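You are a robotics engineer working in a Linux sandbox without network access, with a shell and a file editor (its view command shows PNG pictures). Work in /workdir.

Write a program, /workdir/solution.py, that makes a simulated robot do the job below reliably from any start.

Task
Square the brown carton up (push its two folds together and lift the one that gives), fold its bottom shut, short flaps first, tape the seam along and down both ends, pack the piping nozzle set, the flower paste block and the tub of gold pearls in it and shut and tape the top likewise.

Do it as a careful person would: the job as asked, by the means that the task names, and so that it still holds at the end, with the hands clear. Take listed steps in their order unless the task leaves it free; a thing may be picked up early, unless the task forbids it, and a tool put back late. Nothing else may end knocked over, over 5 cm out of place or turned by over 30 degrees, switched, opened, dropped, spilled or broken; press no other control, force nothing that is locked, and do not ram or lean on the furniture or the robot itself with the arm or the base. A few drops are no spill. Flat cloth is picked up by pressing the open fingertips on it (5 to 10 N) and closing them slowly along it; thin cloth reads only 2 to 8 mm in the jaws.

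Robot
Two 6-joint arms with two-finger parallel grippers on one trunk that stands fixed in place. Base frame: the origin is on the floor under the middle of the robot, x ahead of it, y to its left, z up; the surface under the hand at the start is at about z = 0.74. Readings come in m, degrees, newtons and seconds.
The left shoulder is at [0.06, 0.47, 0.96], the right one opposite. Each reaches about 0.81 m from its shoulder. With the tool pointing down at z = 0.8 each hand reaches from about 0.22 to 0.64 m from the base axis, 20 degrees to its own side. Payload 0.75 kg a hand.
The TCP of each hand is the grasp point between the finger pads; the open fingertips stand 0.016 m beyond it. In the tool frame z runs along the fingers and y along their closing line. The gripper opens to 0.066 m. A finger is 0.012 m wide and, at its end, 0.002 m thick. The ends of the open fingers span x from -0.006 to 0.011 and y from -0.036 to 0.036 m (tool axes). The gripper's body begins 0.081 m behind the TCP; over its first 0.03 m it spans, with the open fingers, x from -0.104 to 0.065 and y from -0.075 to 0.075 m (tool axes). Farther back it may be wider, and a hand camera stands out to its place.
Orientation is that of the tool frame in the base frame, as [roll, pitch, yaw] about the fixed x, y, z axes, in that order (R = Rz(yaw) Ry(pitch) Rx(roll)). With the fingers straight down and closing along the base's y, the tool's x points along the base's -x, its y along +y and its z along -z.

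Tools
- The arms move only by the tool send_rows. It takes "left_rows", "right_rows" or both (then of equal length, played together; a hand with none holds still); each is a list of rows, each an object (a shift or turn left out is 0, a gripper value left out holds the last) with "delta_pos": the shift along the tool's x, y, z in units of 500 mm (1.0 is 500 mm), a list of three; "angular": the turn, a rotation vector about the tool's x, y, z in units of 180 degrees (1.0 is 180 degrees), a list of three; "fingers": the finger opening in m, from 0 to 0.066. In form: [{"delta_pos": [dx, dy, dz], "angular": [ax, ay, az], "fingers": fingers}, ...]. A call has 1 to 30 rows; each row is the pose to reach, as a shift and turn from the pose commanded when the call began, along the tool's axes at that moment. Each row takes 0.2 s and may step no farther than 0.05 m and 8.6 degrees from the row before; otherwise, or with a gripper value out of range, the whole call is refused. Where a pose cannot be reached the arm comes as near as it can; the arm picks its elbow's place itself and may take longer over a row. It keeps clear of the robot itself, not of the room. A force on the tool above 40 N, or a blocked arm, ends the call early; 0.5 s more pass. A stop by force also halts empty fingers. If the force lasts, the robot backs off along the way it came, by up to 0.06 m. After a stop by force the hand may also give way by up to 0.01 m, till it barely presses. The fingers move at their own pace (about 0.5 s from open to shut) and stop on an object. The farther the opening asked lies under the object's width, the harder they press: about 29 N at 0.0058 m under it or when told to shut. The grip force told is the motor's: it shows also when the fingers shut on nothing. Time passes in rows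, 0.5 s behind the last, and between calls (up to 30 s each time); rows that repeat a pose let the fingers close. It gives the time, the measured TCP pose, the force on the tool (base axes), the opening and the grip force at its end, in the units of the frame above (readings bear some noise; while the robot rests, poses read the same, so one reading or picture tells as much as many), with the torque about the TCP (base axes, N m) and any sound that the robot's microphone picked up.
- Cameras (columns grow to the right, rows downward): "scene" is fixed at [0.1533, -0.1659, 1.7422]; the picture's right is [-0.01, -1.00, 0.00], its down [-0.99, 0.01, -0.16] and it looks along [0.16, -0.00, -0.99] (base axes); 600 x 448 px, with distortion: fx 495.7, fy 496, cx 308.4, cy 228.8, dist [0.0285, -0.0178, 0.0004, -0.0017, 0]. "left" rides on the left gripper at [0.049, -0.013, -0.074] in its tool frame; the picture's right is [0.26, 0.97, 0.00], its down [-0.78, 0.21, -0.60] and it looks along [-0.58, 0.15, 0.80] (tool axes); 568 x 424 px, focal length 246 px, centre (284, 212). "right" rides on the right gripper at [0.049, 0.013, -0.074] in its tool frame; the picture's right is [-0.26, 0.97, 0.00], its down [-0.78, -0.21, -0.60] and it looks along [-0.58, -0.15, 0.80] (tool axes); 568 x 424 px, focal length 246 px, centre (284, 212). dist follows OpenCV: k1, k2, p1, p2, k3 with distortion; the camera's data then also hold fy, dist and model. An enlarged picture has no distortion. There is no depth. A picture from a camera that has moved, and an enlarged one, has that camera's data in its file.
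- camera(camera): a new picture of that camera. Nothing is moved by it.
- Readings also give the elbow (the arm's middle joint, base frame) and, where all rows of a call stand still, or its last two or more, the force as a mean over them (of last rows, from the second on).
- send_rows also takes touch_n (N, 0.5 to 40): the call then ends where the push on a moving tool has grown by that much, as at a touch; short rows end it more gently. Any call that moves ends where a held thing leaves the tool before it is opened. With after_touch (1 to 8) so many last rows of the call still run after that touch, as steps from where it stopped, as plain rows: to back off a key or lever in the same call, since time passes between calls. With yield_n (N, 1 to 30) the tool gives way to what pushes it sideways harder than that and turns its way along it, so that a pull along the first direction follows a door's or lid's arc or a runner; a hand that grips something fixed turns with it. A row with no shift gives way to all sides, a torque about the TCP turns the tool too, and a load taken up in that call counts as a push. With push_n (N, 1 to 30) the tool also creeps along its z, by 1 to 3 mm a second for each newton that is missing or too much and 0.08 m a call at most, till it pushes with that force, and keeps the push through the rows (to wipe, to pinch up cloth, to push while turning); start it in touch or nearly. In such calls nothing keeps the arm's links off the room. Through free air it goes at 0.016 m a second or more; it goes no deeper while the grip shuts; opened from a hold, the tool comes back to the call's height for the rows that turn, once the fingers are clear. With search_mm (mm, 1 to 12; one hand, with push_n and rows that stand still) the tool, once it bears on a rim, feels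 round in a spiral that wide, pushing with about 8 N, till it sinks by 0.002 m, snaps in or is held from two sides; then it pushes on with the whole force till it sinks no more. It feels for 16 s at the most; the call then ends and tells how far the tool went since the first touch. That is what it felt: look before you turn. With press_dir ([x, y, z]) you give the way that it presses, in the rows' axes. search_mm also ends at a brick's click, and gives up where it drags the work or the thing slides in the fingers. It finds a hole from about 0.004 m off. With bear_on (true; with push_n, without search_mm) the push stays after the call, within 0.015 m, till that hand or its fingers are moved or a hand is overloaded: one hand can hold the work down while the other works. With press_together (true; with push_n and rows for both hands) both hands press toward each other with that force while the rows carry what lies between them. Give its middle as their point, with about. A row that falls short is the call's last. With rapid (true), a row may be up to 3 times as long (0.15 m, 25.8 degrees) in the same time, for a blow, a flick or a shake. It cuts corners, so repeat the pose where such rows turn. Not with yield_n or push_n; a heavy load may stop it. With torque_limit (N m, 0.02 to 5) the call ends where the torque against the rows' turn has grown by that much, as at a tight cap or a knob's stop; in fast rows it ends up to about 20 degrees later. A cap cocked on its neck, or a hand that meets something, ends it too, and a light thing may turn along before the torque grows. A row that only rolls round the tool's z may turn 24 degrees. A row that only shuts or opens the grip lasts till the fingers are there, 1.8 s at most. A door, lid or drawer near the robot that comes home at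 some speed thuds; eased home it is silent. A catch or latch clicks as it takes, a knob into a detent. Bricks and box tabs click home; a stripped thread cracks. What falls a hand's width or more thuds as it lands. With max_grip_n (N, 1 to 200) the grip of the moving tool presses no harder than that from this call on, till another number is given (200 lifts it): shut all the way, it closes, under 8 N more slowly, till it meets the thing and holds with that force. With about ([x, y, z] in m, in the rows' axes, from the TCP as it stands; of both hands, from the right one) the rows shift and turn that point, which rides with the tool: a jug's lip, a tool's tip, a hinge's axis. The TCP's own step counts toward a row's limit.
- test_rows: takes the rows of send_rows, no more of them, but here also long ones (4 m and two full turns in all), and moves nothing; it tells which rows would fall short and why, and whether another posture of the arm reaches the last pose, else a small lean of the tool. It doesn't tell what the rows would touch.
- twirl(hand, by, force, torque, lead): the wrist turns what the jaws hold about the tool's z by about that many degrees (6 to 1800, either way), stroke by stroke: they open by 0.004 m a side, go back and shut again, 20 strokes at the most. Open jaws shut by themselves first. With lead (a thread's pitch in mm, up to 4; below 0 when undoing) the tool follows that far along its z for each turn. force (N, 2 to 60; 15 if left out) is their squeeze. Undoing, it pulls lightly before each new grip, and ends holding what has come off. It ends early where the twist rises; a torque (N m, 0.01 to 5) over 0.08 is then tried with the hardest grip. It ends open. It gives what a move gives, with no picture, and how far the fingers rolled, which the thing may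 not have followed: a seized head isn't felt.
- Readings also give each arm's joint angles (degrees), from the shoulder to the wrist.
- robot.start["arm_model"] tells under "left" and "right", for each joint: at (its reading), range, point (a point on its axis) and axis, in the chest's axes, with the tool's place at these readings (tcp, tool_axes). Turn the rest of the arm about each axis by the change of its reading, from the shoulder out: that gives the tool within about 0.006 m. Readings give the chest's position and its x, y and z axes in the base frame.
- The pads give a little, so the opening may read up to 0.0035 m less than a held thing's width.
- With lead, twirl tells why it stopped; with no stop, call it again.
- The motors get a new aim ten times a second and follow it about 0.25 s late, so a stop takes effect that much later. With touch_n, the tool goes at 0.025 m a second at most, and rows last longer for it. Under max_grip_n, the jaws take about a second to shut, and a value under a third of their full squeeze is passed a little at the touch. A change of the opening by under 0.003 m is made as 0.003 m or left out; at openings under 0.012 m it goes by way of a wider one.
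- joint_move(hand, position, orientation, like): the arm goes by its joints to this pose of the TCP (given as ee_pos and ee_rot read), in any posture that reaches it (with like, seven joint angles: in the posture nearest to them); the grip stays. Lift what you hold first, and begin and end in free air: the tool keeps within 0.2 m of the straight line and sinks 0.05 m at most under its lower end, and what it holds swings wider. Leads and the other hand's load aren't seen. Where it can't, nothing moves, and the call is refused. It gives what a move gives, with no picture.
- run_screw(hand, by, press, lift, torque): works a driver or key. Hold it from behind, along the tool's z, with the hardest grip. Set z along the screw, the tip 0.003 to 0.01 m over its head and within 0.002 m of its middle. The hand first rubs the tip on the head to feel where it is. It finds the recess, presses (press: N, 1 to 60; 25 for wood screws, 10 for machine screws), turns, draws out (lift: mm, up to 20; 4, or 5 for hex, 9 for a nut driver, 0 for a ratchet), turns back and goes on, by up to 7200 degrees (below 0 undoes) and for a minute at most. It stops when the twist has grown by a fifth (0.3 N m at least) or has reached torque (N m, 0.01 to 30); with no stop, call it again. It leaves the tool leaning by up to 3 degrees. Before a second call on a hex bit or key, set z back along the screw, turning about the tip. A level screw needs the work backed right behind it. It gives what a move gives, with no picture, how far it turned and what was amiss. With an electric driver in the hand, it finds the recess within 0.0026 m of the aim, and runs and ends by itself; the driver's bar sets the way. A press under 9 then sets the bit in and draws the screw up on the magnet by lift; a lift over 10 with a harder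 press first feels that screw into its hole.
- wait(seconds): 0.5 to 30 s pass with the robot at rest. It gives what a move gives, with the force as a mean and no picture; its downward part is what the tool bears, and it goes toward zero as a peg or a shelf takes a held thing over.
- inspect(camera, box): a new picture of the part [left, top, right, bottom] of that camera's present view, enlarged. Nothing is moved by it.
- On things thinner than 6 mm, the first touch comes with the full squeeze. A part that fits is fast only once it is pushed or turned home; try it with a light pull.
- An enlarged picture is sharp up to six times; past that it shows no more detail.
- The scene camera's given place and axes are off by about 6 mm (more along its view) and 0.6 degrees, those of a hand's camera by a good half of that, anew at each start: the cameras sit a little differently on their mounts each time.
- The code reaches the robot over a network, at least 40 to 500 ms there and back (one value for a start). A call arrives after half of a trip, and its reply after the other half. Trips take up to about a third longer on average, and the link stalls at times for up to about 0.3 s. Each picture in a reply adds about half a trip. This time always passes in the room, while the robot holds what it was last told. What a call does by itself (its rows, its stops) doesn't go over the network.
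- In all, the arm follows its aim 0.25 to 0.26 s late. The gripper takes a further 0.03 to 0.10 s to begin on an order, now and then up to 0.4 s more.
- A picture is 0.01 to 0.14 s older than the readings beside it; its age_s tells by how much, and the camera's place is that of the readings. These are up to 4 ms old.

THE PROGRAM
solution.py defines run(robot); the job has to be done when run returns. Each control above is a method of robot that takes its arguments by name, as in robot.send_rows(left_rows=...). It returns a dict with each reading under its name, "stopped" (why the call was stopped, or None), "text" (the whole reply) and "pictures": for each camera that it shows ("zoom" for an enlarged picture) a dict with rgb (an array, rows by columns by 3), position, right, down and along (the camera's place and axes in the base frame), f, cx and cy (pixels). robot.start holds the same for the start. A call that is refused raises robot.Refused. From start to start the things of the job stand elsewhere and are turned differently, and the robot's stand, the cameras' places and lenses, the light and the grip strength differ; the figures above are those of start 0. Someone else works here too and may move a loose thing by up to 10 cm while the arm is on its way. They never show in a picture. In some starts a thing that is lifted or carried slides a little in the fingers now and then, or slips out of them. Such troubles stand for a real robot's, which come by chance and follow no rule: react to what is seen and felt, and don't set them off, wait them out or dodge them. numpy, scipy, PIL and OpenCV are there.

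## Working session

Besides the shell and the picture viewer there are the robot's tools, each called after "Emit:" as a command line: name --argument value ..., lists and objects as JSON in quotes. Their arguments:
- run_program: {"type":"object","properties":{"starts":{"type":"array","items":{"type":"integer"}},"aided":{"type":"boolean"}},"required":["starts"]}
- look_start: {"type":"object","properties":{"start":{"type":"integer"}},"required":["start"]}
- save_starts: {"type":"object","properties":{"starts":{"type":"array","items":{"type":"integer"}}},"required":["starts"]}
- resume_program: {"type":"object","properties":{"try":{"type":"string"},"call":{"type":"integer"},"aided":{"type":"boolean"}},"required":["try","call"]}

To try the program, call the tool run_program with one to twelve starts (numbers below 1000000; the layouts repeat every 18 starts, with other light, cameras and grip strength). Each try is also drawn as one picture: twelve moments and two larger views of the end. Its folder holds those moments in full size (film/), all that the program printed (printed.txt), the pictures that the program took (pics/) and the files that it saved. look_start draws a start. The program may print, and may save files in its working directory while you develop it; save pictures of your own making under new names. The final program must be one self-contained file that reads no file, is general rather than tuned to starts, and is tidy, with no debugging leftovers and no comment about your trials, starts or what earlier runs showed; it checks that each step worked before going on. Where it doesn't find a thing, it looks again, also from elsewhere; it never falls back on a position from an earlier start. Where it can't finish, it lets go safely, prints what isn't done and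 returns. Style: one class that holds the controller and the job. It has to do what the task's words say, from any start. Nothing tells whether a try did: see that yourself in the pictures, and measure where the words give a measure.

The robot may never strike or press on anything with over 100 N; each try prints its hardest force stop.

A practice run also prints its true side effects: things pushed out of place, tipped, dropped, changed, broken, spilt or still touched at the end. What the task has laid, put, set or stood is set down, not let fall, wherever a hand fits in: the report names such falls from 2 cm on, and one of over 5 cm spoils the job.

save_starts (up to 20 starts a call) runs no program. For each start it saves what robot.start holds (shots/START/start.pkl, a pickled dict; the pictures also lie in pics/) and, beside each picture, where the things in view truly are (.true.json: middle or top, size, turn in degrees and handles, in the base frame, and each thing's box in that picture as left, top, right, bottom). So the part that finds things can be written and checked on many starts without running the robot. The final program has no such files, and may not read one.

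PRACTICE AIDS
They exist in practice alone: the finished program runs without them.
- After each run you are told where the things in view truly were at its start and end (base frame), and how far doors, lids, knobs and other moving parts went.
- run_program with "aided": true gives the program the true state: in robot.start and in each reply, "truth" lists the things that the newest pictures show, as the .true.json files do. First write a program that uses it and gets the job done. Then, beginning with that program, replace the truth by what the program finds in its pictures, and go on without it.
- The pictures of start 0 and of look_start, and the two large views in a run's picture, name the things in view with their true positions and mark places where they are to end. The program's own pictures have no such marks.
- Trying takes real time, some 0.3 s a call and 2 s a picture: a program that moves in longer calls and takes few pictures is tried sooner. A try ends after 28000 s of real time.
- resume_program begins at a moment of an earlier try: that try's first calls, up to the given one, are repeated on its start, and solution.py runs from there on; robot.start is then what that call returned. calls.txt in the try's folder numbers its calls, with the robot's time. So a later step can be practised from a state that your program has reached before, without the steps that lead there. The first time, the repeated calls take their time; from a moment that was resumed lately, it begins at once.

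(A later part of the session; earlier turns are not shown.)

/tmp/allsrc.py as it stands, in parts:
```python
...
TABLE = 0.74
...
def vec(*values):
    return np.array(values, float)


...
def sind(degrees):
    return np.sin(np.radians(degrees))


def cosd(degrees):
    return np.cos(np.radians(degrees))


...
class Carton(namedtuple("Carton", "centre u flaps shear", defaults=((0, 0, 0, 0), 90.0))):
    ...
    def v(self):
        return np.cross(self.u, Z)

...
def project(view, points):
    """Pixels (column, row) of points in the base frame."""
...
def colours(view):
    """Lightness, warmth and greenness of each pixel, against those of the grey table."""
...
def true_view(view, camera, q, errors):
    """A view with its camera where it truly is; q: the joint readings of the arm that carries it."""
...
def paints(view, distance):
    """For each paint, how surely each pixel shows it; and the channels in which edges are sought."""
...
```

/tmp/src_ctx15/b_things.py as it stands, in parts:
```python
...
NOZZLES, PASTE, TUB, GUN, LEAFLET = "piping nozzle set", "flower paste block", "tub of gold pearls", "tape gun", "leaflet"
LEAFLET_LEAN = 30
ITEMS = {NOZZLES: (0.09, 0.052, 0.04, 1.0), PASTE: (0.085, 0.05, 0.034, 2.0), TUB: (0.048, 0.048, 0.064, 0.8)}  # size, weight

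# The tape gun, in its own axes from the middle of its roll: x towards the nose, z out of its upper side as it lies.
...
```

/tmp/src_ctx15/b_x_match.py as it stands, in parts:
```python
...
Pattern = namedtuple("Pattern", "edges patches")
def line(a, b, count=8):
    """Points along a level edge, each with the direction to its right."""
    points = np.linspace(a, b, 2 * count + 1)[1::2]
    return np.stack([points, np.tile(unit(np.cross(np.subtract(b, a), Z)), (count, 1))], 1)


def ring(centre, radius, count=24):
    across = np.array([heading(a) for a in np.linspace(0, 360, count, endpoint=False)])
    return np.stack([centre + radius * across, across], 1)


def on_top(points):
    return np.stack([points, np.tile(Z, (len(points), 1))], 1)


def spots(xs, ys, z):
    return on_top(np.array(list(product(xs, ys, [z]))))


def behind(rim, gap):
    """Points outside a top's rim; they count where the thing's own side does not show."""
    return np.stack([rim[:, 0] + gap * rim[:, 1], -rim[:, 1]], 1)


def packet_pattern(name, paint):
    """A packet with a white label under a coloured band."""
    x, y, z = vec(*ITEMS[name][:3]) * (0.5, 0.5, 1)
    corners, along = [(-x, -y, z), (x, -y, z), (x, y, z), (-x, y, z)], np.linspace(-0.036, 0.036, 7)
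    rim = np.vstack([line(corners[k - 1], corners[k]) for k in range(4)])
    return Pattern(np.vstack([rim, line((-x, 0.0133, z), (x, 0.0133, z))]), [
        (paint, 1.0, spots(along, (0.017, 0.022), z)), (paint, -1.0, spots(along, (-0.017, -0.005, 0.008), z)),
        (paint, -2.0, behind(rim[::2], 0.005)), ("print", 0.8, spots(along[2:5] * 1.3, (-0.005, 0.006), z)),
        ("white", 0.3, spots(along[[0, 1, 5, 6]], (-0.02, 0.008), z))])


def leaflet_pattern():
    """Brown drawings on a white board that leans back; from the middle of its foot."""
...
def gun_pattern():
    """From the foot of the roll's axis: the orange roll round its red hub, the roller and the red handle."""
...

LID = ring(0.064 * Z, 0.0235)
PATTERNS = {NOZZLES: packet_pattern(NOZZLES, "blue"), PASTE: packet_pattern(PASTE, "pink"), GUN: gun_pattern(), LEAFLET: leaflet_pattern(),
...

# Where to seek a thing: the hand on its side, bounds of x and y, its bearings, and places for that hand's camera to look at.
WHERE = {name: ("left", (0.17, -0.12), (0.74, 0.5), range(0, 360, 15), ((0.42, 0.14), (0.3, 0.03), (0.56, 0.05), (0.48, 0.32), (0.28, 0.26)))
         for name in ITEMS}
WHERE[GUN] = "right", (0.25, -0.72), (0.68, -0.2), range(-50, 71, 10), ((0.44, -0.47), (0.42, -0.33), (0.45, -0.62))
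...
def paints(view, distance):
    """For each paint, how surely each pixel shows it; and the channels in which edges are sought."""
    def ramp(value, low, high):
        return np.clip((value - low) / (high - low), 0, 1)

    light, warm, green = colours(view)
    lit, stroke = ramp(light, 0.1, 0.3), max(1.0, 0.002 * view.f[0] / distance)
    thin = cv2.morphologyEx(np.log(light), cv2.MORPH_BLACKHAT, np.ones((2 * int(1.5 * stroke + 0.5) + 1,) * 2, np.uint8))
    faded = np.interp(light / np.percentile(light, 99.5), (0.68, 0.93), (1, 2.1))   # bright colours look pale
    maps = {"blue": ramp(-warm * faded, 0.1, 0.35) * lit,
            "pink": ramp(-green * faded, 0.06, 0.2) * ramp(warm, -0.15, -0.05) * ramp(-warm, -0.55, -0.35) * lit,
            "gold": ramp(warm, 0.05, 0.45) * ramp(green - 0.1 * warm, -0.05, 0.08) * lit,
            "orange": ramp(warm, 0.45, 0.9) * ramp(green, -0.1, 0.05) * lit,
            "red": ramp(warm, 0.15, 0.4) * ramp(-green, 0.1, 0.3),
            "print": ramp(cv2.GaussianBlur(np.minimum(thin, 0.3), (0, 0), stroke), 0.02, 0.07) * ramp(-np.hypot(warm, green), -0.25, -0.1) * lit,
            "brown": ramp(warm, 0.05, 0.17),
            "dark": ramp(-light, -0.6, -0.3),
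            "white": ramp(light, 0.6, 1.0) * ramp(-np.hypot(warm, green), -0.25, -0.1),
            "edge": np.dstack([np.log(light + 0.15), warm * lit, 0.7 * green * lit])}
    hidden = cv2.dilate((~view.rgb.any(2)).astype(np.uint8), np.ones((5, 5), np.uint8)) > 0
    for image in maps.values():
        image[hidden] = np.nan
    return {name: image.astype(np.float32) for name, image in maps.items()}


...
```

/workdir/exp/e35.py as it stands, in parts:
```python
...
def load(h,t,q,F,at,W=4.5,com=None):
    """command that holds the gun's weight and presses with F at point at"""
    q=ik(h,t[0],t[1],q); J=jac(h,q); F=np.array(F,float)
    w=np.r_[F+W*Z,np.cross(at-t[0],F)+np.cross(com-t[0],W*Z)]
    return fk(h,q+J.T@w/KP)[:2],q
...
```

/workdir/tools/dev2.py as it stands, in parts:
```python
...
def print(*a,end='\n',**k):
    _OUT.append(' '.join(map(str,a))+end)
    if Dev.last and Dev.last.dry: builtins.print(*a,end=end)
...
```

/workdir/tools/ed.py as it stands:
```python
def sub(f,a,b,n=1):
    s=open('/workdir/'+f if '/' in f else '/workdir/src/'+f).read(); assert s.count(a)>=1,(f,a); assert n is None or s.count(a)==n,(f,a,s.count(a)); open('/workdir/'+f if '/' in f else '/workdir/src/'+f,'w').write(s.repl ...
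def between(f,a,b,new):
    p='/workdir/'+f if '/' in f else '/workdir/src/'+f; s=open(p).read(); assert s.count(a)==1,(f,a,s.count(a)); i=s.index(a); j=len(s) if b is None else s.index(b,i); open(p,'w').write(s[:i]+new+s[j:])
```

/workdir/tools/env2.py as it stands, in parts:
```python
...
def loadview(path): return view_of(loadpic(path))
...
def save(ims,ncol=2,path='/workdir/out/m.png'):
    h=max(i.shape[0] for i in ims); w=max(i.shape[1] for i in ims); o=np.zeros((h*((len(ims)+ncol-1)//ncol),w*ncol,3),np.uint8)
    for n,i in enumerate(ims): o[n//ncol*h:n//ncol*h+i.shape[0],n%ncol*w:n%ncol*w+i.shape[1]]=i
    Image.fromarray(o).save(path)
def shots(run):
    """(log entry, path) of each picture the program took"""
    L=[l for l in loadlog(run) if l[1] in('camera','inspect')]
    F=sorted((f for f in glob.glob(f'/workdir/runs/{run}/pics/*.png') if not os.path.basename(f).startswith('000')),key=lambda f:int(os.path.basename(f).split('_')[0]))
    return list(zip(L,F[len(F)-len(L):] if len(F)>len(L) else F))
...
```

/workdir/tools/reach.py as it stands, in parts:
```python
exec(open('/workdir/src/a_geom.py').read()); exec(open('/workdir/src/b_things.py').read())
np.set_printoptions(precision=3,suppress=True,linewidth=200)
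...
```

```bash
cd /workdir && cat src/a_geom.py | sed -n 1,215p
```

```text
"""Square up a flat carton, tape its bottom, pack three things into it and tape its top."""
from collections import namedtuple
from itertools import cycle, product

import cv2
import numpy as np
from scipy.optimize import least_squares
from scipy.spatial.transform import Rotation

X, Y, Z = np.eye(3)
ZERO = np.zeros(3)
HANDS = ("left", "right")
SIDE = {"left": 1, "right": -1}
TABLE = 0.74
TABLE_MIDDLE = np.array([0.39, -0.15])


# ---------------------------------------------------------------- geometry

def vec(*values):
    return np.array(values, float)


def unit(a):
    return np.asarray(a, float) / np.linalg.norm(a)


def level(a):
    """The horizontal part of a vector."""
    return a * vec(1, 1, 0)


def sind(degrees):
    return np.sin(np.radians(degrees))


def cosd(degrees):
    return np.cos(np.radians(degrees))


def tand(degrees):
    return np.tan(np.radians(degrees))


def heading(degrees):
    return vec(cosd(degrees), sind(degrees), 0)


def bearing(a):
    return np.degrees(np.arctan2(a[1], a[0]))


def wrap(degrees, period=360):
    return (degrees + period / 2) % period - period / 2


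def spin(axis, degrees):
    return Rotation.from_rotvec(np.radians(degrees) * unit(axis)).as_matrix()


def turn_between(a, b):
    """Rotation vector, in the axes of a, that turns orientation a into b."""
    return Rotation.from_matrix(a.T @ b).as_rotvec()


def axes(z, x):
    """The orientation with this z axis and its x axis as near to x as can be."""
    z = unit(z)
    x = unit(x - z * (x @ z))
    return np.column_stack([x, np.cross(z, x), z])


# ---------------------------------------------------------------- the arms

UPPER_ARM, ELBOW_OFFSET, FOREARM, HAND = 0.30594, np.radians(11.31), 0.3, 0.1997
STIFFNESS = vec(70, 265, 227, 40, 37, 8)                # N m / rad
FRICTION = vec(0.13, 1.27, 1.23, 0.07, 0.14, 0.03)      # N m
LOAD_FRICTION = vec(0.05, 0.24, 0.11, 0.1, 0, 0)        # and this share of a joint's load
SAG = vec(0, 0.47, 0.2, 0.3, 0.18, 0)                   # the share of the arm's weight that bends a joint
TIP = vec(0.0025, 0, 0.016)                             # the fingertips, in tool axes
OPEN = 0.066

# A wanted state of a hand: TCP, orientation, opening, the force it exerts and where (tool axes).
Goal = namedtuple("Goal", "p R fingers force at", defaults=(None, ZERO, TIP))


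def tip_goal(point, R, fingers=None, force=ZERO, at=TIP):
    """The goal that puts a point of the hand, the middle of the fingertips unless told, at this place."""
    return Goal(point - R @ at, R, fingers, force, at)


def leaning(towards, degrees, x):
    """Fingers down, the wrist leaning this way; the tool's x axis (the camera's side) as near to x as can be."""
    return axes(-Z * cosd(degrees) - unit(towards) * sind(degrees), x)


def shifted(goal, by):
    return goal._replace(p=goal.p + by)


def about_y(a):
    return np.array([[np.cos(a), 0, np.sin(a)], [0, 1, 0], [-np.sin(a), 0, np.cos(a)]])


def about_z(a):
    return np.array([[np.cos(a), -np.sin(a), 0], [np.sin(a), np.cos(a), 0], [0, 0, 1]])


def shoulder(hand):
    return vec(0.06, 0.47 * SIDE[hand], 0.96)


def forward(hand, q):
    """TCP, orientation, and a point on and the axis of each joint."""
    m, base = -SIDE[hand], shoulder(hand)
    waist = about_z(m * q[0])
    elbow = base + waist @ about_y(q[1] + ELBOW_OFFSET)[:, 2] * UPPER_ARM
    fore = waist @ about_y(q[1] + q[2])
    wrist = elbow + fore[:, 2] * FOREARM
    rolled = fore @ about_z(m * q[3])
    bent = rolled @ about_y(q[4])
    R = bent @ about_z(m * q[5])
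    points = np.array([base, base, elbow, wrist, wrist, wrist])
    joint_axes = np.array([m * Z, waist[:, 1], waist[:, 1], m * fore[:, 2], rolled[:, 1], m * bent[:, 2]])
    return wrist + R[:, 2] * HAND, R, points, joint_axes


def jacobian(hand, q):
    p, _, points, joint_axes = forward(hand, q)
    return np.vstack([np.cross(joint_axes, p - points).T, joint_axes.T])


def own_weight(hand, q):
    """The torque with which each joint holds the arm up."""
    _, R, points, joint_axes = forward(hand, q)
    masses = ((9, points[2], 2), (10, points[3], 3), (10, points[3] + 0.1 * R[:, 2], 6))
    return sum((np.cross(place - points, weight * Z) * joint_axes).sum(1) * (np.arange(6) < joints) for weight, place, joints in masses)


def stretch(hand, p, R):
    """Distance from shoulder to wrist at this pose."""
    return np.linalg.norm(p - R[:, 2] * HAND - shoulder(hand))


def inverse(hand, p, R, near=None):
    """Joint angles for a pose: those nearest to `near`, else those with the wrist bent down."""
    m, w = -SIDE[hand], p - R[:, 2] * HAND - shoulder(hand)
    d = min(np.linalg.norm(w), UPPER_ARM + FOREARM - 0.002)
    waist, slope = m * np.arctan2(w[1], w[0]), np.arctan2(np.hypot(w[0], w[1]), w[2])
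    upper = slope - np.arccos((UPPER_ARM ** 2 + d * d - FOREARM ** 2) / (2 * UPPER_ARM * d)) - ELBOW_OFFSET
    fore = slope + np.arccos((FOREARM ** 2 + d * d - UPPER_ARM ** 2) / (2 * FOREARM * d))
    M = (about_z(m * waist) @ about_y(fore)).T @ R
    both = [vec(waist, upper, fore - upper, m * np.arctan2(s * M[1, 2], s * M[0, 2]),
                s * np.arccos(np.clip(M[2, 2], -1, 1)), m * np.arctan2(s * M[2, 1], -s * M[2, 0])) for s in (1, -1)]
    if near is None:
        return both[0]
    for q in both:
        q[[3, 5]] += 2 * np.pi * np.round((near - q)[[3, 5]] / (2 * np.pi))
    return min(both, key=lambda q: np.abs(q - near).sum())



# Points on the gripper's rail, housing, camera and open fingers, in tool axes.
BODY = np.array([(x, y, -0.079) for x in (-0.025, 0.025) for y in np.linspace(-0.075, 0.075, 7)]
                + [(x, m * y, z) for m in (-1, 1) for x, y, z in (
                    (-0.065, 0.022, -0.09), (-0.104, 0.022, -0.09), (-0.121, 0.022, -0.12), (0.065, 0.026, -0.062),
                    (-0.03, 0.06, -0.045), (0.02, 0.06, -0.045), (0, 0.047, -0.02), (0, 0.036, 0.016))])
BASE_EDGE = vec(0.174, 0.86)                            # x and z of the upper front edge of the robot's base


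def base_gap(goal):
    """How far the gripper is from the robot's base."""
    return np.linalg.norm(np.maximum((goal.p + BODY @ goal.R.T)[:, ::2] - BASE_EDGE, 0), axis=1).min()


def workable(hand, goal, gap=0.015, reach=0.55):
    """Whether the arm gets to this pose in a good posture and clear of the base."""
    q = np.degrees(inverse(hand, goal.p, goal.R))
    return stretch(hand, goal.p, goal.R) < reach and base_gap(goal) > gap and 14 < q[4] < 120 and max(abs(q[[3, 5]])) < 163


def outward(hand, point):
    """The horizontal direction from the shoulder to a point."""
    return unit(level(point - shoulder(hand)))


def looking_at(hand, point, azimuth, tilt, roll, distance=0.27):
    """A pose from which the hand's camera sees the point; the angles are taken from the arm's own direction."""
    m = SIDE[hand]
    way = spin(Z, m * azimuth) @ outward(hand, point)
    R = leaning(-way, tilt, -way) @ spin(Z, m * roll)
    p = point - R @ (distance * vec(-0.58, 0.15 * m, 0.8) + vec(0.049, -0.013 * m, -0.074))
    p[2] = max(p[2], point[2] + 0.175)
    while stretch(hand, p, R) > 0.53:
        p = p - 0.01 * outward(hand, p - R[:, 2] * HAND)
    while base_gap(Goal(p, R)) < 0.045:
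        p = p + 0.005 * (X + Z)
    return Goal(p, R)


def overlooking(hand, point, height, standoff):
    """A pose from which the hand's camera has the point in the half of its picture that the fingers leave free."""
    way = outward(hand, point)
    p, R = level(point) + height * Z - standoff * way, leaning(-way, 10, -way)
    while stretch(hand, p, R) > 0.54:
        p = p - 0.01 * way
    return Goal(p, R, OPEN)


REST = {"left": Goal(vec(0.27, 0.50, 1.08), axes(-Z, -X)), "right": Goal(vec(0.22, -0.62, 1.12), axes(-Z, vec(-1, 0.8, 0)))}
```

```bash
cd /workdir && python3 - <<'E'
exec(open('/workdir/tools/env2.py').read())
S={l[0]:(l,p) for l,p in shots('072_start101')}
ims=[loadview(S[n][1]).rgb for n in (455,458,471,484)]
S2={l[0]:(l,p) for l,p in shots('072_start108')}
ims+=[loadview(S2[n][1]).rgb for n in (57,59)]
save(ims,3)
for n in (455,458,471,484):
    print(n,[ (t['centre'],t['yaw'],t['tilt'],t.get('size')) for t in S[n][0][3] if 'tub' in t['name']])
E
grep -n "tub" runs/072_start101/printed.txt | head
```

```text
455 [([0.572, 0.249, 0.764], -90.0, 89, [0.048, 0.048, 0.064])]
458 [([0.572, 0.249, 0.764], -90.0, 89, [0.048, 0.048, 0.064])]
471 [([0.571, 0.249, 0.764], -89.0, 89, [0.048, 0.048, 0.064])]
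484 [([0.571, 0.249, 0.764], -89.0, 89, [0.048, 0.048, 0.064])]
1:FAIL Setback('the tub of gold pearls is not in the jaws') ['pick:1270', 'check_item:1259', 'check_grip:1042', 'expect:2191', 'expect:1039']
```

View /workdir/out/m.png

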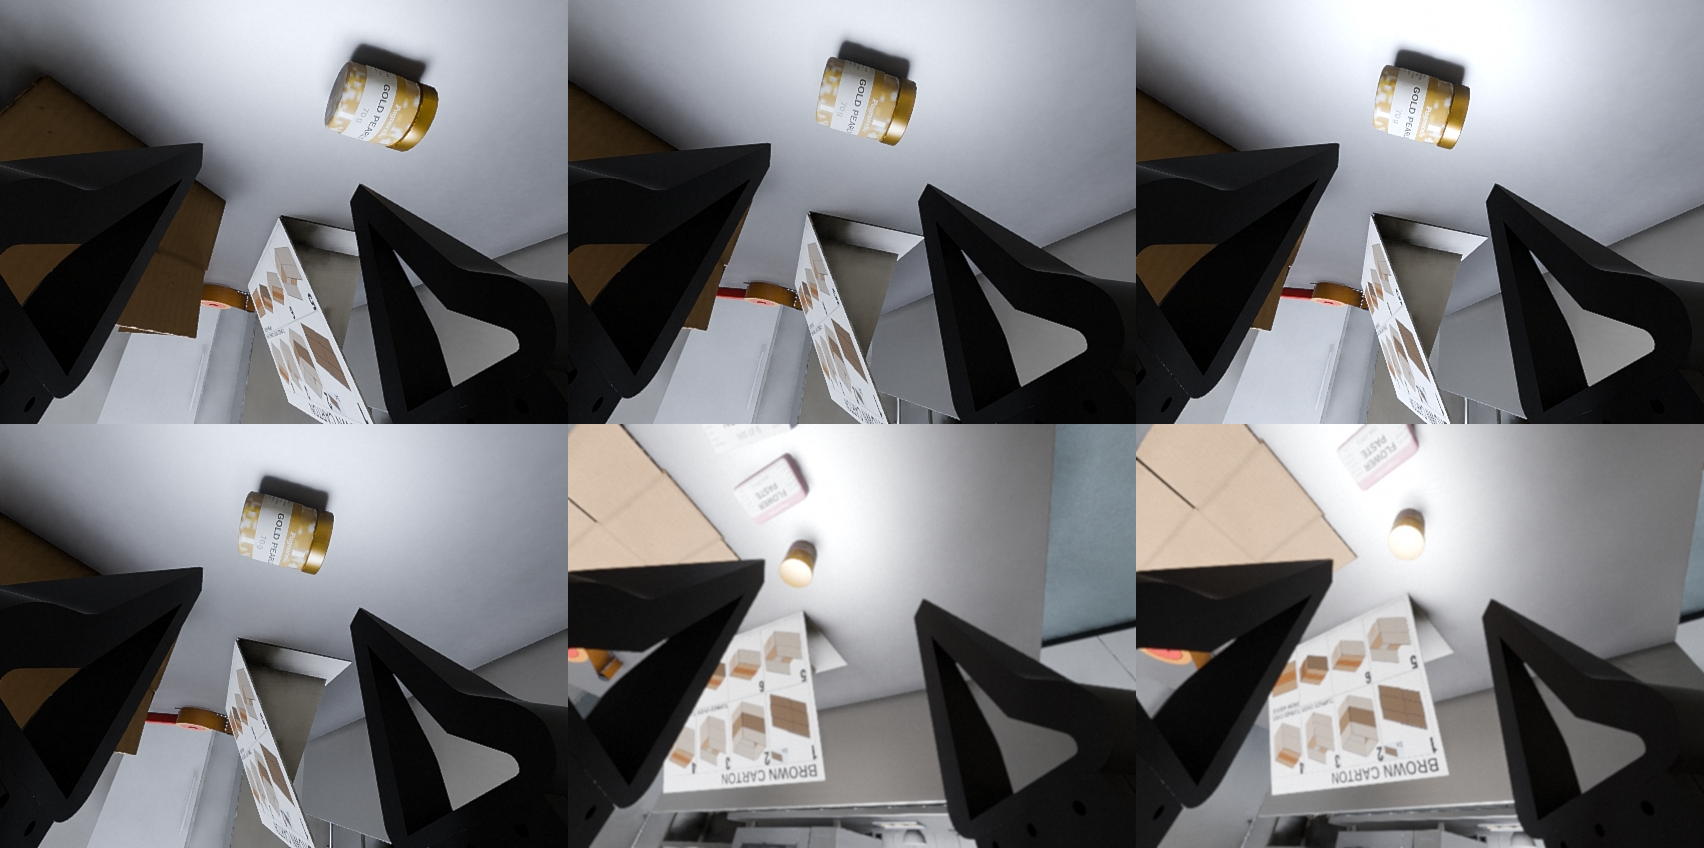

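```bash
cd /workdir && python3 - <<'E'
exec(open('/workdir/tools/ed.py').read())
sub('b_things.py','''LEAFLET_LEAN = 30
ITEMS = {NOZZLES: (0.09, 0.052, 0.04, 1.0), PASTE: (0.085, 0.05, 0.034, 2.0), TUB: (0.048, 0.048, 0.064, 0.8)}  # size, weight
''','''ITEMS, TOPPLED = (NOZZLES, PASTE, TUB), "toppled tub"
LEAFLET_LEAN = 30

Size = namedtuple("Size", "length width height weight")  # of the toppled tub, the height at which it is taken
SIZES = {NOZZLES: Size(0.09, 0.052, 0.04, 1.0), PASTE: Size(0.085, 0.05, 0.034, 2.0),
         TUB: Size(0.048, 0.048, 0.064, 0.8), TOPPLED: Size(0.064, 0.048, 0.032, 0.8)}
''')
sub('b_x_match.py','vec(*ITEMS[name][:3])','vec(*SIZES[name][:3])')
between('b_x_match.py','LID = ring(','# Where to seek','''def tub_pattern():
    """A gold lid; under it a gold band, a white label and the pearls."""
    lid, band = ring(0.064 * Z, 0.0235), np.vstack([ring(z * Z, 0.0235) for z in (0.056, 0.042)])
    return Pattern(lid, [("gold", 0.7, on_top(ring(0.064 * Z, 0.015, 12)[:, 0])), ("gold", -1.5, behind(lid, 0.005)), ("gold", 1.5, band)])


def toppled_pattern():
    """The tub on its side, its lid towards x."""
    def hoops(xs, way=None):
        outs = [vec(0, sind(a), cosd(a)) for a in (-48, -24, 0, 24, 48)]
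        return np.array([(x * X + 0.024 * (Z + out), out if way is None else way) for x in xs for out in outs])

    sides = np.vstack([line((-0.032, -0.024, 0.024), (0.032, -0.024, 0.024)), line((0.032, 0.024, 0.024), (-0.032, 0.024, 0.024))])
    around = np.vstack([behind(sides, 0.007)[:, 0], spots((-0.042, 0.042), (-0.012, 0, 0.012), 0.04)[:, 0]])
    return Pattern(np.vstack([sides, hoops((-0.032, -0.018, 0.002, 0.032), X)]), [
        ("gold", 1.0, hoops((0.006, 0.014, 0.024, 0.029))), ("gold", -0.8, hoops((-0.014, -0.008, -0.002))),
        ("gold", 0.5, hoops((-0.028, -0.022))), ("gold", -1.0, on_top(around))])


PATTERNS = {NOZZLES: packet_pattern(NOZZLES, "blue"), PASTE: packet_pattern(PASTE, "pink"), TUB: tub_pattern(), TOPPLED: toppled_pattern(),
            GUN: gun_pattern(), LEAFLET: leaflet_pattern()}
SURE = {NOZZLES: 1.5, PASTE: 1.5, TUB: 1.3, GUN: 1.4, LEAFLET: 1.25}   # the likeness from which a thing counts as found

''')
sub('b_x_match.py','''         for name in ITEMS}''','''         for name in SIZES}''')
E
sed -n '/^def colours/,/^def /p' src/b_vision.py; time python3 tools/tubchk.py tub
```

```text
def colours(view):
    """Lightness, warmth and greenness of each pixel, against those of the grey table."""
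    light, warm, green = tints(view)
    light = light / np.percentile(light, 75)
    lit = light > 0.35
    plain = lit & (np.hypot(warm - np.percentile(warm[lit], 35), green - np.median(green[lit])) < 0.12)
    return light, np.where(light > 0.04, warm - np.median(warm[plain]), 0), np.where(light > 0.04, green - np.median(green[plain]), 0)


def best_rectangle(view, height, length, width, turns):
102 q pct [0.11 0.51 0.78 1.12 1.79] err pct [  2.5   9.7 119.8]
072_201l73 q0.11 e47 b4 q0.22 e192 b327
062_25l71 q0.18 e24 b-9 q0.29 e115 b319
061_1l69 q0.43 e120 b4 q0.33 e142 b228
072_108l73 q0.48 e6 b-12 q0.48 e29 b39
072_108l96 q0.51 e9 b-3 q0.48 e31 b43
072_108l63 q0.51 e8 b9 q0.48 e29 b40
072_108l59 q0.53 e10 b-6 q0.51 e30 b44
072_108l69 q0.56 e10 b-8 q0.51 e30 b43
072_108l65 q0.57 e10 b4 q0.51 e14 b118
061_12l60 q0.77 e3 b-12 q0.58 e11 b83
far:
  061_1l69 q0.43 e120 b4 q0.33 e142 b228
  061_6l382 q1.80 e11 b-5 q1.48 e17 b271
  062_18l398 q1.84 e14 b0 q1.32 e19 b264
  062_25l61 q2.26 e10 b-6 q1.62 e4 b330
  062_25l71 q0.18 e24 b-9 q0.29 e115 b319
  072_108l57 q0.83 e10 b-13 q0.88 e11 b123
  072_108l59 q0.53 e10 b-6 q0.51 e30 b44
  072_108l65 q0.57 e10 b4 q0.51 e14 b118
  072_108l67 q1.95 e9 b-9 q1.48 e20 b289
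  072_108l69 q0.56 e10 b-8 q0.51 e30 b43
  072_108l71 q1.66 e10 b-14 q1.24 e23 b315
  072_108l96 q0.51 e9 b-3 q0.48 e31 b43
  072_201l73 q0.11 e47 b4 q0.22 e192 b327
  072_25l61 q2.26 e10 b-4 q1.60 e4 b330
closest calls:
  062_25l71 q0.18 e24 b-9 q0.29 e115 b319
  072_201l73 q0.11 e47 b4 q0.22 e192 b327
  072_108l57 q0.83 e10 b-13 q0.88 e11 b123
  072_108l73 q0.48 e6 b-12 q0.48 e29 b39
  072_108l59 q0.53 e10 b-6 q0.51 e30 b44
  072_108l96 q0.51 e9 b-3 q0.48 e31 b43
lying:
  072_101l455 q1.26 e19 b8 q1.64 e5 b-0
  072_101l458 q1.15 e25 b6 q1.44 e5 b0
  072_101l471 q1.12 e26 b7 q1.38 e5 b361
  072_101l484 q1.12 e25 b7 q1.40 e5 b361
real	0m26.308s
user	0m47.462s
sys	0m2.912s
```

```bash
cd /workdir && cat > /tmp/t1.py <<'E'
import warnings; warnings.simplefilter('ignore')
exec(open('/workdir/tools/env2.py').read())
D={d[0]:d for d in pickle.load(open('/workdir/out/set_tub.pkl','rb'))}
ims=[]
for n in sys.argv[1:]:
    _,p,cq,E,c,tilt=D[n]; v=true_view(loadview(p),*cq,E); m=paints(v,v.p[2]-TABLE)
    u=project(v,vec(*c,TABLE+0.035)); r=0.055*v.f[0]/np.linalg.norm(vec(*c,TABLE+.035)-v.p)
    M=np.array([[100/r,0,100-u[0]*100/r],[0,100/r,100-u[1]*100/r]])
    w=lambda a:cv2.warpAffine(a,M,(200,200))
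    light,warm,green=colours(v)
    g=lambda a:np.repeat((np.clip(np.nan_to_num(w(a.astype(np.float32))),0,1)*255).astype(np.uint8)[...,None],3,2)
    ims.append(np.vstack([w(v.rgb),g(m['gold']),g(warm/0.8)]))
save(ims,8)
E
python3 /tmp/t1.py 072_101l455 072_101l471 072_108l57 072_108l59 072_108l73 061_12l60 062_25l61 061_6l382
```

```text
(no output)
```

View /workdir/out/m.png

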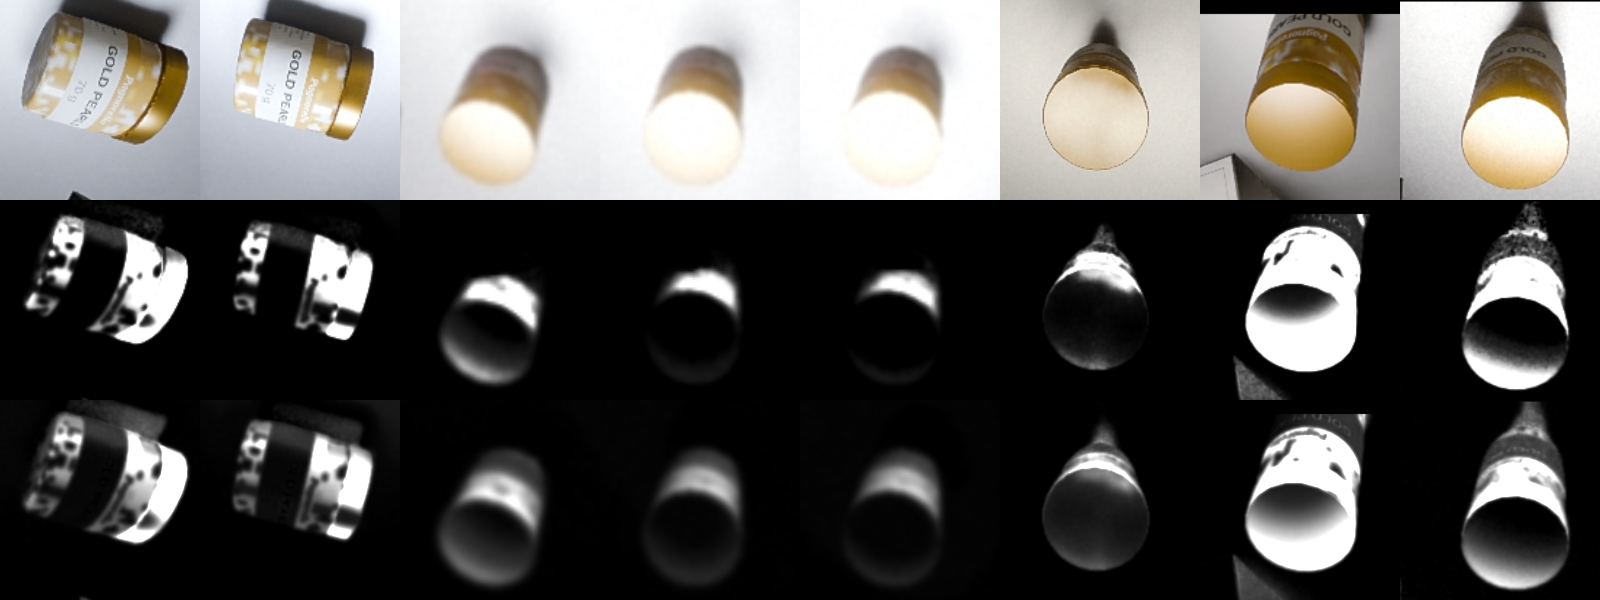

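```bash
cd /workdir && python3 - <<'E'
exec(open('/workdir/tools/ed.py').read())
sub('b_x_match.py','''"gold": ramp(warm, 0.05, 0.45) * ramp(green - 0.1 * warm, -0.05, 0.08) * lit,''','''"gold": ramp(warm * faded, 0.05, 0.45) * ramp((green - 0.1 * warm) * faded, -0.05, 0.08) * lit,''')
sub('b_x_match.py','''"red": ramp(warm, 0.15, 0.4) * ramp(-green, 0.1, 0.3),''','''"red": ramp(warm * faded, 0.15, 0.4) * ramp(-green * faded, 0.1, 0.3),''')
sub('b_x_match.py','''("gold", 0.5, hoops((-0.028, -0.022))), ("gold", -1.0, on_top(around))])''','''("gold", 0.7, hoops((-0.028, -0.022))), ("gold", -1.0, on_top(around))])''')
E
python3 tools/tubchk.py tub | grep -v "^072\|^06"; python3 tools/tubchk.py tape; cat tools/gunset.py | head -40; cat tools/patchk.py | head -30
```

```text
102 q pct [0.11 0.66 1.11 1.48 1.98] err pct [  2.3   8.9 119.6]
far:
  061_1l69 q0.46 e120 b4 q0.34 e139 b227
  061_6l382 q1.97 e11 b-5 q1.83 e17 b271
  062_18l398 q2.08 e13 b-15 q1.52 e18 b285
  062_25l61 q2.35 e10 b-6 q1.64 e4 b330
  062_25l71 q0.29 e27 b12 q0.28 e49 b180
  072_108l65 q0.71 e9 b-8 q0.68 e10 b101
  072_108l73 q0.48 e9 b-14 q0.49 e14 b140
  072_201l73 q0.11 e47 b4 q0.22 e180 b330
  072_25l61 q2.34 e10 b-5 q1.61 e4 b330
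  072_25l385 q1.90 e9 b-3 q1.66 e5 b277
closest calls:
  072_201l73 q0.11 e47 b4 q0.22 e180 b330
  072_108l73 q0.48 e9 b-14 q0.49 e14 b140
  062_25l71 q0.29 e27 b12 q0.28 e49 b180
  072_108l65 q0.71 e9 b-8 q0.68 e10 b101
  070_4l61 q1.21 e3 b-5 q1.18 e0 b260
  062_5l395 q1.91 e6 b-4 q1.85 e8 b284
lying:
  072_101l455 q1.33 e21 b-5 q1.92 e5 b-0
  072_101l458 q1.18 e25 b8 q1.74 e5 b360
  072_101l471 q1.15 e25 b8 q1.71 e5 b1
  072_101l484 q1.14 e25 b8 q1.69 e5 b361
89 q pct [0.18 1.29 1.56 1.71 1.77] err pct [ 2.9  7.2 86.9]
072_138r39 q0.18 e61 b44
072_138r52 q0.20 e52 b46
061_14r275 q0.63 e87 b60
061_14r301 q1.01 e1 b38
072_138r33 q1.20 e5 b25
072_138r35 q1.42 e3 b22
072_31r48 q1.47 e5 b14
072_201r603 q1.54 e2 b29
072_201r605 q1.55 e2 b29
072_31r50 q1.57 e4 b14
far:
  061_14r275 q0.63 e87 b60
  062_18r505 q2.17 e12 b11
  062_18r608 q1.72 e11 b10
  072_108r37 q1.81 e11 b8
  072_138r39 q0.18 e61 b44
  072_138r52 q0.20 e52 b46
lying:
exec(open('/workdir/tools/env2.py').read())
def tgun(t,R0):
    c=vec(*t['centre']); h=vec(*t['handles'][0])
    def res(w):
        Rg=Rotation.from_rotvec(w).as_matrix()@R0; x=Rg[:,0]; a=np.radians(t['yaw'])
        return np.r_[(c+Rg@vec(-0.094,-0.017,0)-h)/0.0005,(np.degrees(np.arccos(Rg[2,2]))-t['tilt'])/0.4,(x[0]*np.sin(a)-x[1]*np.cos(a))/0.008,w/0.08]
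    w=least_squares(res,np.zeros(3)).x; Rg=Rotation.from_rotvec(w).as_matrix()@R0; return c+Rg@vec(.0365,.0105,0),Rg
def gunset(run,calls=None):
    E=pickle.load(open(sorted(glob.glob(f'/workdir/runs/{run}/state_*.pkl'))[-1],'rb'))['errors']; out=[]
    hold=gun_grasp(vec(0,0,0),35); held=hold.R.T@(vec(0,0,GUN_LEVEL)-hold.p),hold.R.T
    for l,f in shots(run):
        if not f.endswith(('scene.png','zoom.png')) or (calls and l[0] not in calls) or not 0.02<l[4]['right_opening']<0.026: continue
        t=[t for t in l[3] or [] if t['name']=='red tape gun']
        if not t or t[0]['centre'][2]<0.8: continue
        q={h:np.radians(np.delete(l[4][h+'_joint angles'],2))+E[h][:6] for h in HANDS}; p,R=forward('right',q['right'])[:2]
        v=true_view(loadview(f),'scene',None,E['scene'])
        out.append(dict(n=l[0],view=v,nom=(p+R@held[0],R@held[1]),true=tgun(t[0],R@held[1]),q=q))
    return out
exec(open('/workdir/tools/env2.py').read())
import time
TN={GUN:'red tape gun',LEAFLET:'carton leaflet'}
def tpose(n,T):
    t=T[TN.get(n,n)]; c=vec(*t['centre'])
    if n==LEAFLET: c=c-0.0965*heading(t['yaw']+90)
    if n==GUN: c=c+spin(Z,t['yaw'])@vec(.0365,.0105,0)
    return np.r_[c[:2],t['yaw']]
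BOX={GUN:((.25,-.7),(.6,-.25),range(-45,61,10)),LEAFLET:((.42,-.42),(.8,.1),range(-110,-69,5))}
def false(v,n,tr):
    v=blanked(v,[block(vec(tr[0]-.045,tr[1]-.045,TABLE),.09*X,.09*Y,.066*Z)]); return find_pattern(v,n,*BOX.get(n,((.17,-.1),(.72,.42))))[1]
if __name__=='__main__' and len(sys.argv)>1:
  names=[n for n in PATTERNS if n[:3] in sys.argv[1]]; cams=sys.argv[2]
  for n in names:
    o=[]; t0=time.time()
    for d in data():
        kind='z' if 'zoom' in d['file'] else d['cam'][0]
        if TN.get(n,n) not in d['truth'] or kind not in cams or (d['run']>'047' and d['run']<'s' and int(os.path.basename(d['file'])[:3])>34): continue
        v=dview(d); tr=tpose(n,d['truth']); px=project(v,vec(*tr[:2],0.78))
        if not((px>15).all() and (px<vec(*v.rgb.shape[1::-1])-15).all() and v.rgb[int(px[1]),int(px[0])].any()) and n!=LEAFLET or n==LEAFLET and kind=='z' or d['run']>'s' and 'S' not in cams: continue
        if kind in 'lr' and (np.linalg.norm(vec(*tr[:2],.78)-v.p)>0.45 or TN.get(n,n) not in d['seen']): continue
        x,q=find_pattern(v,n,*BOX.get(n,((.17,-.1),(.72,.42))))
        e=x-tr; e[2]=0 if n==TUB else wrap(e[2],180)
        o.append(f"{d['run'].replace('_start','.')}{kind}{os.path.basename(d['file'])[1:3] if d['run']<'s' else ''}:{e[0]*1e3:.0f},{e[1]*1e3:.0f},{e[2]:.0f}/{q:.1f}"+(f'({false(v,n,tr):.1f})' if 'F' in cams else ''))
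    print(n,'%.1fs'%((time.time()-t0)/max(1,len(o))),' '.join(o))
```

```bash
cd /workdir && cat src/h_tape.py
```

```text
    # ------------------------------------------------------------ the tape

    def take_handle(self, slant):
        """Grips the handle of the gun. Returns the hand's goal on it."""
        gun = self.hover("right", GUN, lambda place: shifted(gun_grasp(place, slant), 0.1 * Z)._replace(fingers=OPEN))
        hold = gun_grasp(gun, slant)
        self.go(right=[shifted(hold, 0.045 * Z)._replace(fingers=0.05), hold], step=0.015)
        self.grip("right", 0.0)
        self.check_handle()
        if self.home is None:
            self.home = gun
        return hold

    def check_handle(self):
        self.check_grip("right", 0.017, 0.029, "the tape gun's handle")

    def leave_handle(self, place):
        self.load["right"], self.way_down, self.places[GUN] = (0.0, ZERO), None, place
        self.grip("right", OPEN)
        self.go(right=Goal(self.want["right"].p + 0.1 * Z, self.want["right"].R))

    def drag_gun(self, to):
        """Slides the gun over the table by its handle."""
        self.take_handle(None)
        gun = self.places[GUN]
        self.go(right=[gun_grasp(gun + k * (to - gun), None) for k in (0.25, 0.5, 0.75, 1)], step=0.012, turn=4, rest=1)
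        self.check_handle()
        self.leave_handle(to)

    def ready_gun(self):
        """Sees to it that the gun lies clear of the carton's place and where the hand can lift it."""
        gun = self.places[GUN]
        to = vec(np.clip(gun[0], 0.455, 0.55), np.clip(gun[1], -0.58, -0.42), 0)
        while True:
            to[2] = bearing(outward("right", vec(*to[:2], 0))) + 22
            if leaflet_gap(self.places[LEAFLET], vec(*to[:2], GUN_LEVEL) + GUN_BODY @ spin(Z, to[2]).T) > 0.015:
                break
            to[1] -= 0.01
        if np.linalg.norm((to - gun)[:2]) > 0.015 or not -7 < gun[2] - to[2] < 20:
            self.drag_gun(to)

    def return_gun(self):
        """Leaves the gun where it was first taken."""
        for _ in range(3):
            off = self.hover("right", GUN, lambda place: shifted(gun_grasp(place, None), 0.1 * Z)._replace(fingers=OPEN)) - self.home
            if np.linalg.norm(off[:2]) < 0.015 and abs(off[2]) < 8:
                return
            self.drag_gun(self.home)
        raise Setback("the tape gun does not get back to its place")

    def take_gun(self):
        """Lifts the gun. Returns its place and axes in the tool's."""
        self.ready_gun()
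        hold, gun = self.take_handle(35), self.places[GUN]
        held = hold.R.T @ (vec(*gun[:2], GUN_LEVEL) - hold.p), hold.R.T @ spin(Z, gun[2])
        self.load["right"] = GUN_LOAD
        self.way_down = [{"right": shifted(hold, by)} for by in (0.24 * Z - 0.04 * X, 0.03 * Z, -0.004 * Z)]
        self.go(right=shifted(hold, 0.025 * Z), step=0.008, rest=2)
        self.check_handle()
        self.go(**self.way_down[0], step=0.02)
        self.check_handle()
        return held

    def gauge_gun(self, held, upright=False):
        """How the gun sits in the jaws now: by the hand's camera or, while it is upright, by the scene's."""
        p, R = self.pose("right")
        place, turn = p + R @ held[0], R @ held[1]
        if upright:
            found = fit_held(self.look("scene", place, 0.14), upright_pattern(), place, turn, vec(0.03, 0.08, 0.01, 0.003, 0.003, 0.008))
        else:
            found = fit_held(self.look("right"), held_pattern(), place, turn, vec(0.03, 0.09, 0.05, 0.007, 0.002, 0.006))
        self.note_gun(held, (R.T @ (found[0] - p), R.T @ found[1]), found[2])
        return (R.T @ (found[0] - p), R.T @ found[1]) if found[2] > 1.5 else held

    def put_gun(self, held):
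        def over(held, up):
            R = spin(Z, gun[2]) @ held[1].T
            return Goal(vec(*gun[:2], GUN_LEVEL + up) - R @ held[0], R)

        gun = self.places[GUN]
        self.go(right=shifted(over(held, 0.22), -0.04 * X), by_joints=True)
        self.go(right=over(held, 0.07), step=0.02)
        down = over(self.gauge_gun(held), 0)
        self.go(right=[shifted(down, 0.02 * Z), down, down._replace(force=-GUN_LOAD[0] * Z, at=GUN_LOAD[1])], step=0.009, rest=1)
        self.want["right"] = down
        self.leave_handle(gun)

    def hold_down(self, box, beside):
        """The left hand's press on the shut flaps: astride the seam, or beside it on the back flap."""
        if beside:
            return tip_goal(box.at(0.05, 0.056, 0.0545), axes(-Z - box.v * tand(38) - box.u * tand(20), box.u), 0.0, -14 * Z)
        return tip_goal(box.at(0.05, 0, 0.0545), axes(-Z - box.u * tand(30), box.u), OPEN, -14 * Z)

    def roller_goal(self, seat, along, up, tilt, push=0.0, press=0.0):
        """The hand's goal that has the gun's roller over the seam's line; seat: the roller's place and the gun's axes in the tool's."""
        box = self.box
        nose, back = box.u * sind(tilt) - Z * cosd(tilt), -box.u * cosd(tilt) - Z * sind(tilt)
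        R = np.column_stack([nose, back, np.cross(nose, back)]) @ seat[1].T
        return tip_goal(box.at(along, 0, up), R, None, push * box.u - press * Z, seat[0])

    def sight_roll(self, held):
        """Corrects the gun's place in the hand by where the scene's camera sees its roll, while the roller is on the flaps."""
        p, R = self.pose("right")
        place, turn = p + R @ held[0], R @ held[1]
        start = place + (self.box.centre[2] + ROLLING - (place + turn @ ROLLER)[2]) * Z
        view = self.look("scene", start, 0.12)
        seen, seen_turn, quality = fit_held(view, roll_pattern(unit((view.p - start) @ turn)), start, turn,
                                            vec(0.015, 0.015, 0.015, 0.008, 0.008, 0.012))
        off = level(seen + seen_turn @ ROLLER - place - turn @ ROLLER)
        self.note_roll(off, quality)
        return (held[0] + off @ R, held[1]) if quality > 0.8 and np.linalg.norm(off) < 0.035 else held

    def run_tape(self, held):
        """Rolls tape up the right wall, along the seam and down the left wall, and cuts it there."""
        def spread():
            return np.clip(self.opening("right") - shut, 0, 0.003)

        def seat():
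            """A push on a wall twists the handle in the jaws, and spreads them."""
            R = held[1] @ spin(Z, sense * min(4500 * spread(), 10))
            return held[0] + held[1] @ GUN_GRIP + R @ (ROLLER - GUN_GRIP), R

        def eased(full, least):
            return np.interp(spread(), (0.0008, 0.0022), (full, least))

        def roller(*where):
            return shifted(self.roller_goal(seat(), *where), aside * box.v)

        def place():
            p, R = self.pose("right")
            return np.array([box.u, box.v, Z]) @ (p + R @ seat()[0] - box.centre)

        def roll(*where, step=0.007, turn=5):
            """Steers for the seam. Returns where the roller has got to, along it and above the carton's middle."""
            nonlocal aside
            self.go(right=roller(*where), step=step, turn=turn)
            aside = np.clip(aside - 0.3 * place()[1], -0.012, 0.012)
            self.gunshow(where, box, seat())
            return place()[::2]

        def touch(along, up, tilt, way):
            self.feel(way, 0.06, right=roller(along, up, tilt))
            return place()[::2]

        def follow_swing():
            """The gun may swing between the pads; the hand's camera tells by how much."""
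            nonlocal held, seen
            before, seen = seen, self.gauge_gun(seen)
            R = held[1] @ about_y(turn_between(before[1], seen[1])[1])
            held = held[0] + (held[1] - R) @ GUN_GRIP, R

        box, wall, top = self.box, HALF_LENGTH + CARD + 0.012, ROLLING
        sense, shut, aside = 0, self.opening("right"), 0.0
        self.go(right=roller(-0.14, 0.085, 24), by_joints=True, turn=6, rest=1)
        self.check_handle()
        seen = self.gauge_gun(held)
        if np.linalg.norm(seen[0] + seen[1] @ GUN_GRIP) > 0.017:
            self.put_gun(seen)
            raise Setback("the tape gun has slid in the jaws")
        held = self.gauge_gun(seen, upright=True) if self.overhead else seen
        shut = self.opening("right")
        lean = next((tilt for tilt in (30, 26, 22, 18) if stretch("right", *roller(-wall - 0.01, 0.065, tilt)[:2]) < 0.57), 15)
        self.go(right=[roller(-wall - 0.022, 0.04, lean - 2), roller(-wall - 0.02, 0.004, lean)], step=0.015)

        sense = 1
        first = touch(-wall - 0.016, 0.004, lean, box.u)[0]
        for push in (3, 4.5, 5.5):
            along, up = roll(first, 0.004, lean, push)
        climb = [along]
        for aim in np.arange(0.018, top + 0.04, 0.008):
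            along, up = roll(first, aim, lean, 5.5 if up < top - 0.03 else 3.5)
            if along > np.median(climb) + 0.011:
                break
            climb.append(along)
        else:
            raise Setback("the roller does not get over the edge")
        sense = 0
        top = touch(first + 0.028, max(up, top + 0.008), lean - 2, -Z)[1]
        along, top = roll(first + 0.03, top, lean - 3, 0, 5)
        self.expect(top > LONG_HINGE - 0.004, "the roller slid off the edge")
        along, top = roll(along + 0.004, top, lean - 6, 2, 8)
        along, top = roll(-0.04, top, 8, 1.5, 8)
        roll(-0.04, top, 8, 0, 8)

        beside = self.hold_down(box, True)
        self.go(left=[Goal(self.want["left"].p + 0.02 * Z, self.want["left"].R), shifted(beside._replace(force=ZERO), 0.025 * Z)], step=0.02)
        self.go(left=beside, step=0.01)
        for along, tilt in ((-0.025, -12), (-0.012, -34), (0, -55)):
            top = roll(along, top, tilt, 0.5, 7.5)[1]
        follow_swing()
        if self.overhead:
            held = self.sight_roll(held)
        for along in (0.025, 0.045, 0.065):
            top = roll(along, top, -55, 0.5, eased(7, 5.5))[1]
        brim = top + 0.008 + 8 * spread()                   # the same height, once the handle has twisted back
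        for aim in np.r_[0.08, np.arange(0.092, 0.165, 0.006)]:
            along, up = roll(aim, top - np.clip(aim - 0.112, 0, 0.016), -55, 0, 5.5)
            if up < top - 0.013:
                break
        else:
            raise Setback("the roller does not get over the far edge")

        last, sense = roll(along, brim - 0.03, -55)[0], -1
        follow_swing()
        aside += 0.004
        for _ in range(8):
            along, last = last, roll(last, brim - 0.03, -55, -4)[0]
            if along - last < 0.003:
                break
        for down in np.linspace(0.031, 0.076, 6):
            last = min(last, roll(last, brim - down, -55, -eased(4.5, 3))[0] + 0.002)
        self.heard = ""
        for tilt in (-45, -38, -31, -24):
            roll(last, brim - down, tilt, -eased(4, 3), turn=3)
            if "snap" in self.heard:
                break
        sense = 0
        self.go(right=[roller(0.145, 0.01, -30), roller(0.15, 0.1, -25), roller(0.05, 0.15, -15), roller(-0.1, 0.15, 5)], step=0.022)
        return held

    def check_tape(self):
        """Looks at each end of the carton with a hand's camera."""
        box, bare = self.box, []
        for hand, aside, roll in (("left", 0.0, 25), ("right", -0.06, 230)):
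            m = SIDE[hand]
            camera, target = box.at(0.245 * m, aside, 0.17), box.at(0.09 * m, 0, 0.045)
            R = axes(target - camera, axes(target - camera, -Z) @ heading(roll)) @ spin(Y, 17)
            self.go(**{hand: Goal(camera - R @ vec(0.049, 0, -0.074), R, OPEN)}, by_joints=True, rest=1)
            view = self.look(hand)
            seam = [box.at(m * along, 0, LONG_HINGE + CARD) for along in np.arange(0, 0.1, 0.012)]
            end = [box.at(m * (HALF_LENGTH + CARD), 0, up) for up in (0.043, 0.036, 0.029, 0.022)]
            self.note_tape(hand, tape_contrast(view, np.array(seam), box.v), tape_contrast(view, end[0] - np.outer(np.arange(8) * 0.008, Z), box.v))
            bare.append(np.sum(tape_contrast(view, np.array(seam + end), box.v) < 0.08))
        self.view_carton(*HANDS)
        self.expect(max(bare) < 2, "the tape does not cover the seam and both ends")

    def lift_off(self):
        """Takes the left hand off the shut flaps."""
        if self.want["left"].force.any():
            p, R = self.pose("left")
            self.go(left=[Goal(p + 0.03 * Z, R), Goal(p + 0.08 * Z + 0.04 * self.box.u, R)])
        self.view_carton(*HANDS)

    def tape_seam(self):
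        pressing = self.opening("left") > OPEN / 2 and self.want["left"].force.any()
        if not (pressing and self.view_carton("right").near(self.spot("taping"), 0.04, 13)):
            self.lift_off()
            if not self.box.near(self.spot("taping"), 0.03, 12):
                self.carry(self.spot("taping"))
                self.view_carton(*HANDS)
            self.press_shut()
            self.view_carton("right")
        self.put_gun(self.run_tape(self.take_gun()))
        self.lift_off()
        self.check_tape()

    def seal(self):
        """Shuts the carton's upper end and tapes it."""
        self.attempt(self.shut, tries=4)
        self.mark("shut")
        self.attempt(self.tape_seam, tries=4, hands=["right"])
```

```bash
cd /workdir && ls tools; timeout 500 python3 -W ignore tools/patchk.py tub lrF
```

```text
base0.py
body.py
boxchk.py
bx.py
cal_noscene.py
calall.py
calchk.py
calv.py
calw.py
cams.py
clr.py
d.sh
dev.py
dev2.py
drift.py
dry.py
dry2.py
e.sh
ed.py
env.py
env2.py
final.py
frontf.py
gunpics.py
gunset.py
harn.py
hh.py
jfit.py
kin.py
last.sh
lay.py
lc.py
lg.py
lg2.py
lw.py
mk.py
mk2.py
mkdata.py
mont.py
o.sh
packopt.py
packopt2.py
patchk.py
pinkchk.py
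reach.py
rollchk.py
share.py
share2.py
spot2.py
spotopt.py
sqlog.py
st.py
tapespot.py
tc.py
tp.py
tubchk.py
vis.py
tub of gold pearls 0.6s 044.1l39:-8,-13,0/1.6(0.9) 044.12l30:-2,-5,0/2.2(1.1) 044.15l19:-108,-232,0/0.5(0.5) 044.15l31:160,-313,0/1.4(1.4) 044.15r59:0,-7,0/2.3(1.3) 044.15r64:-258,-188,0/0.8(0.8)
```

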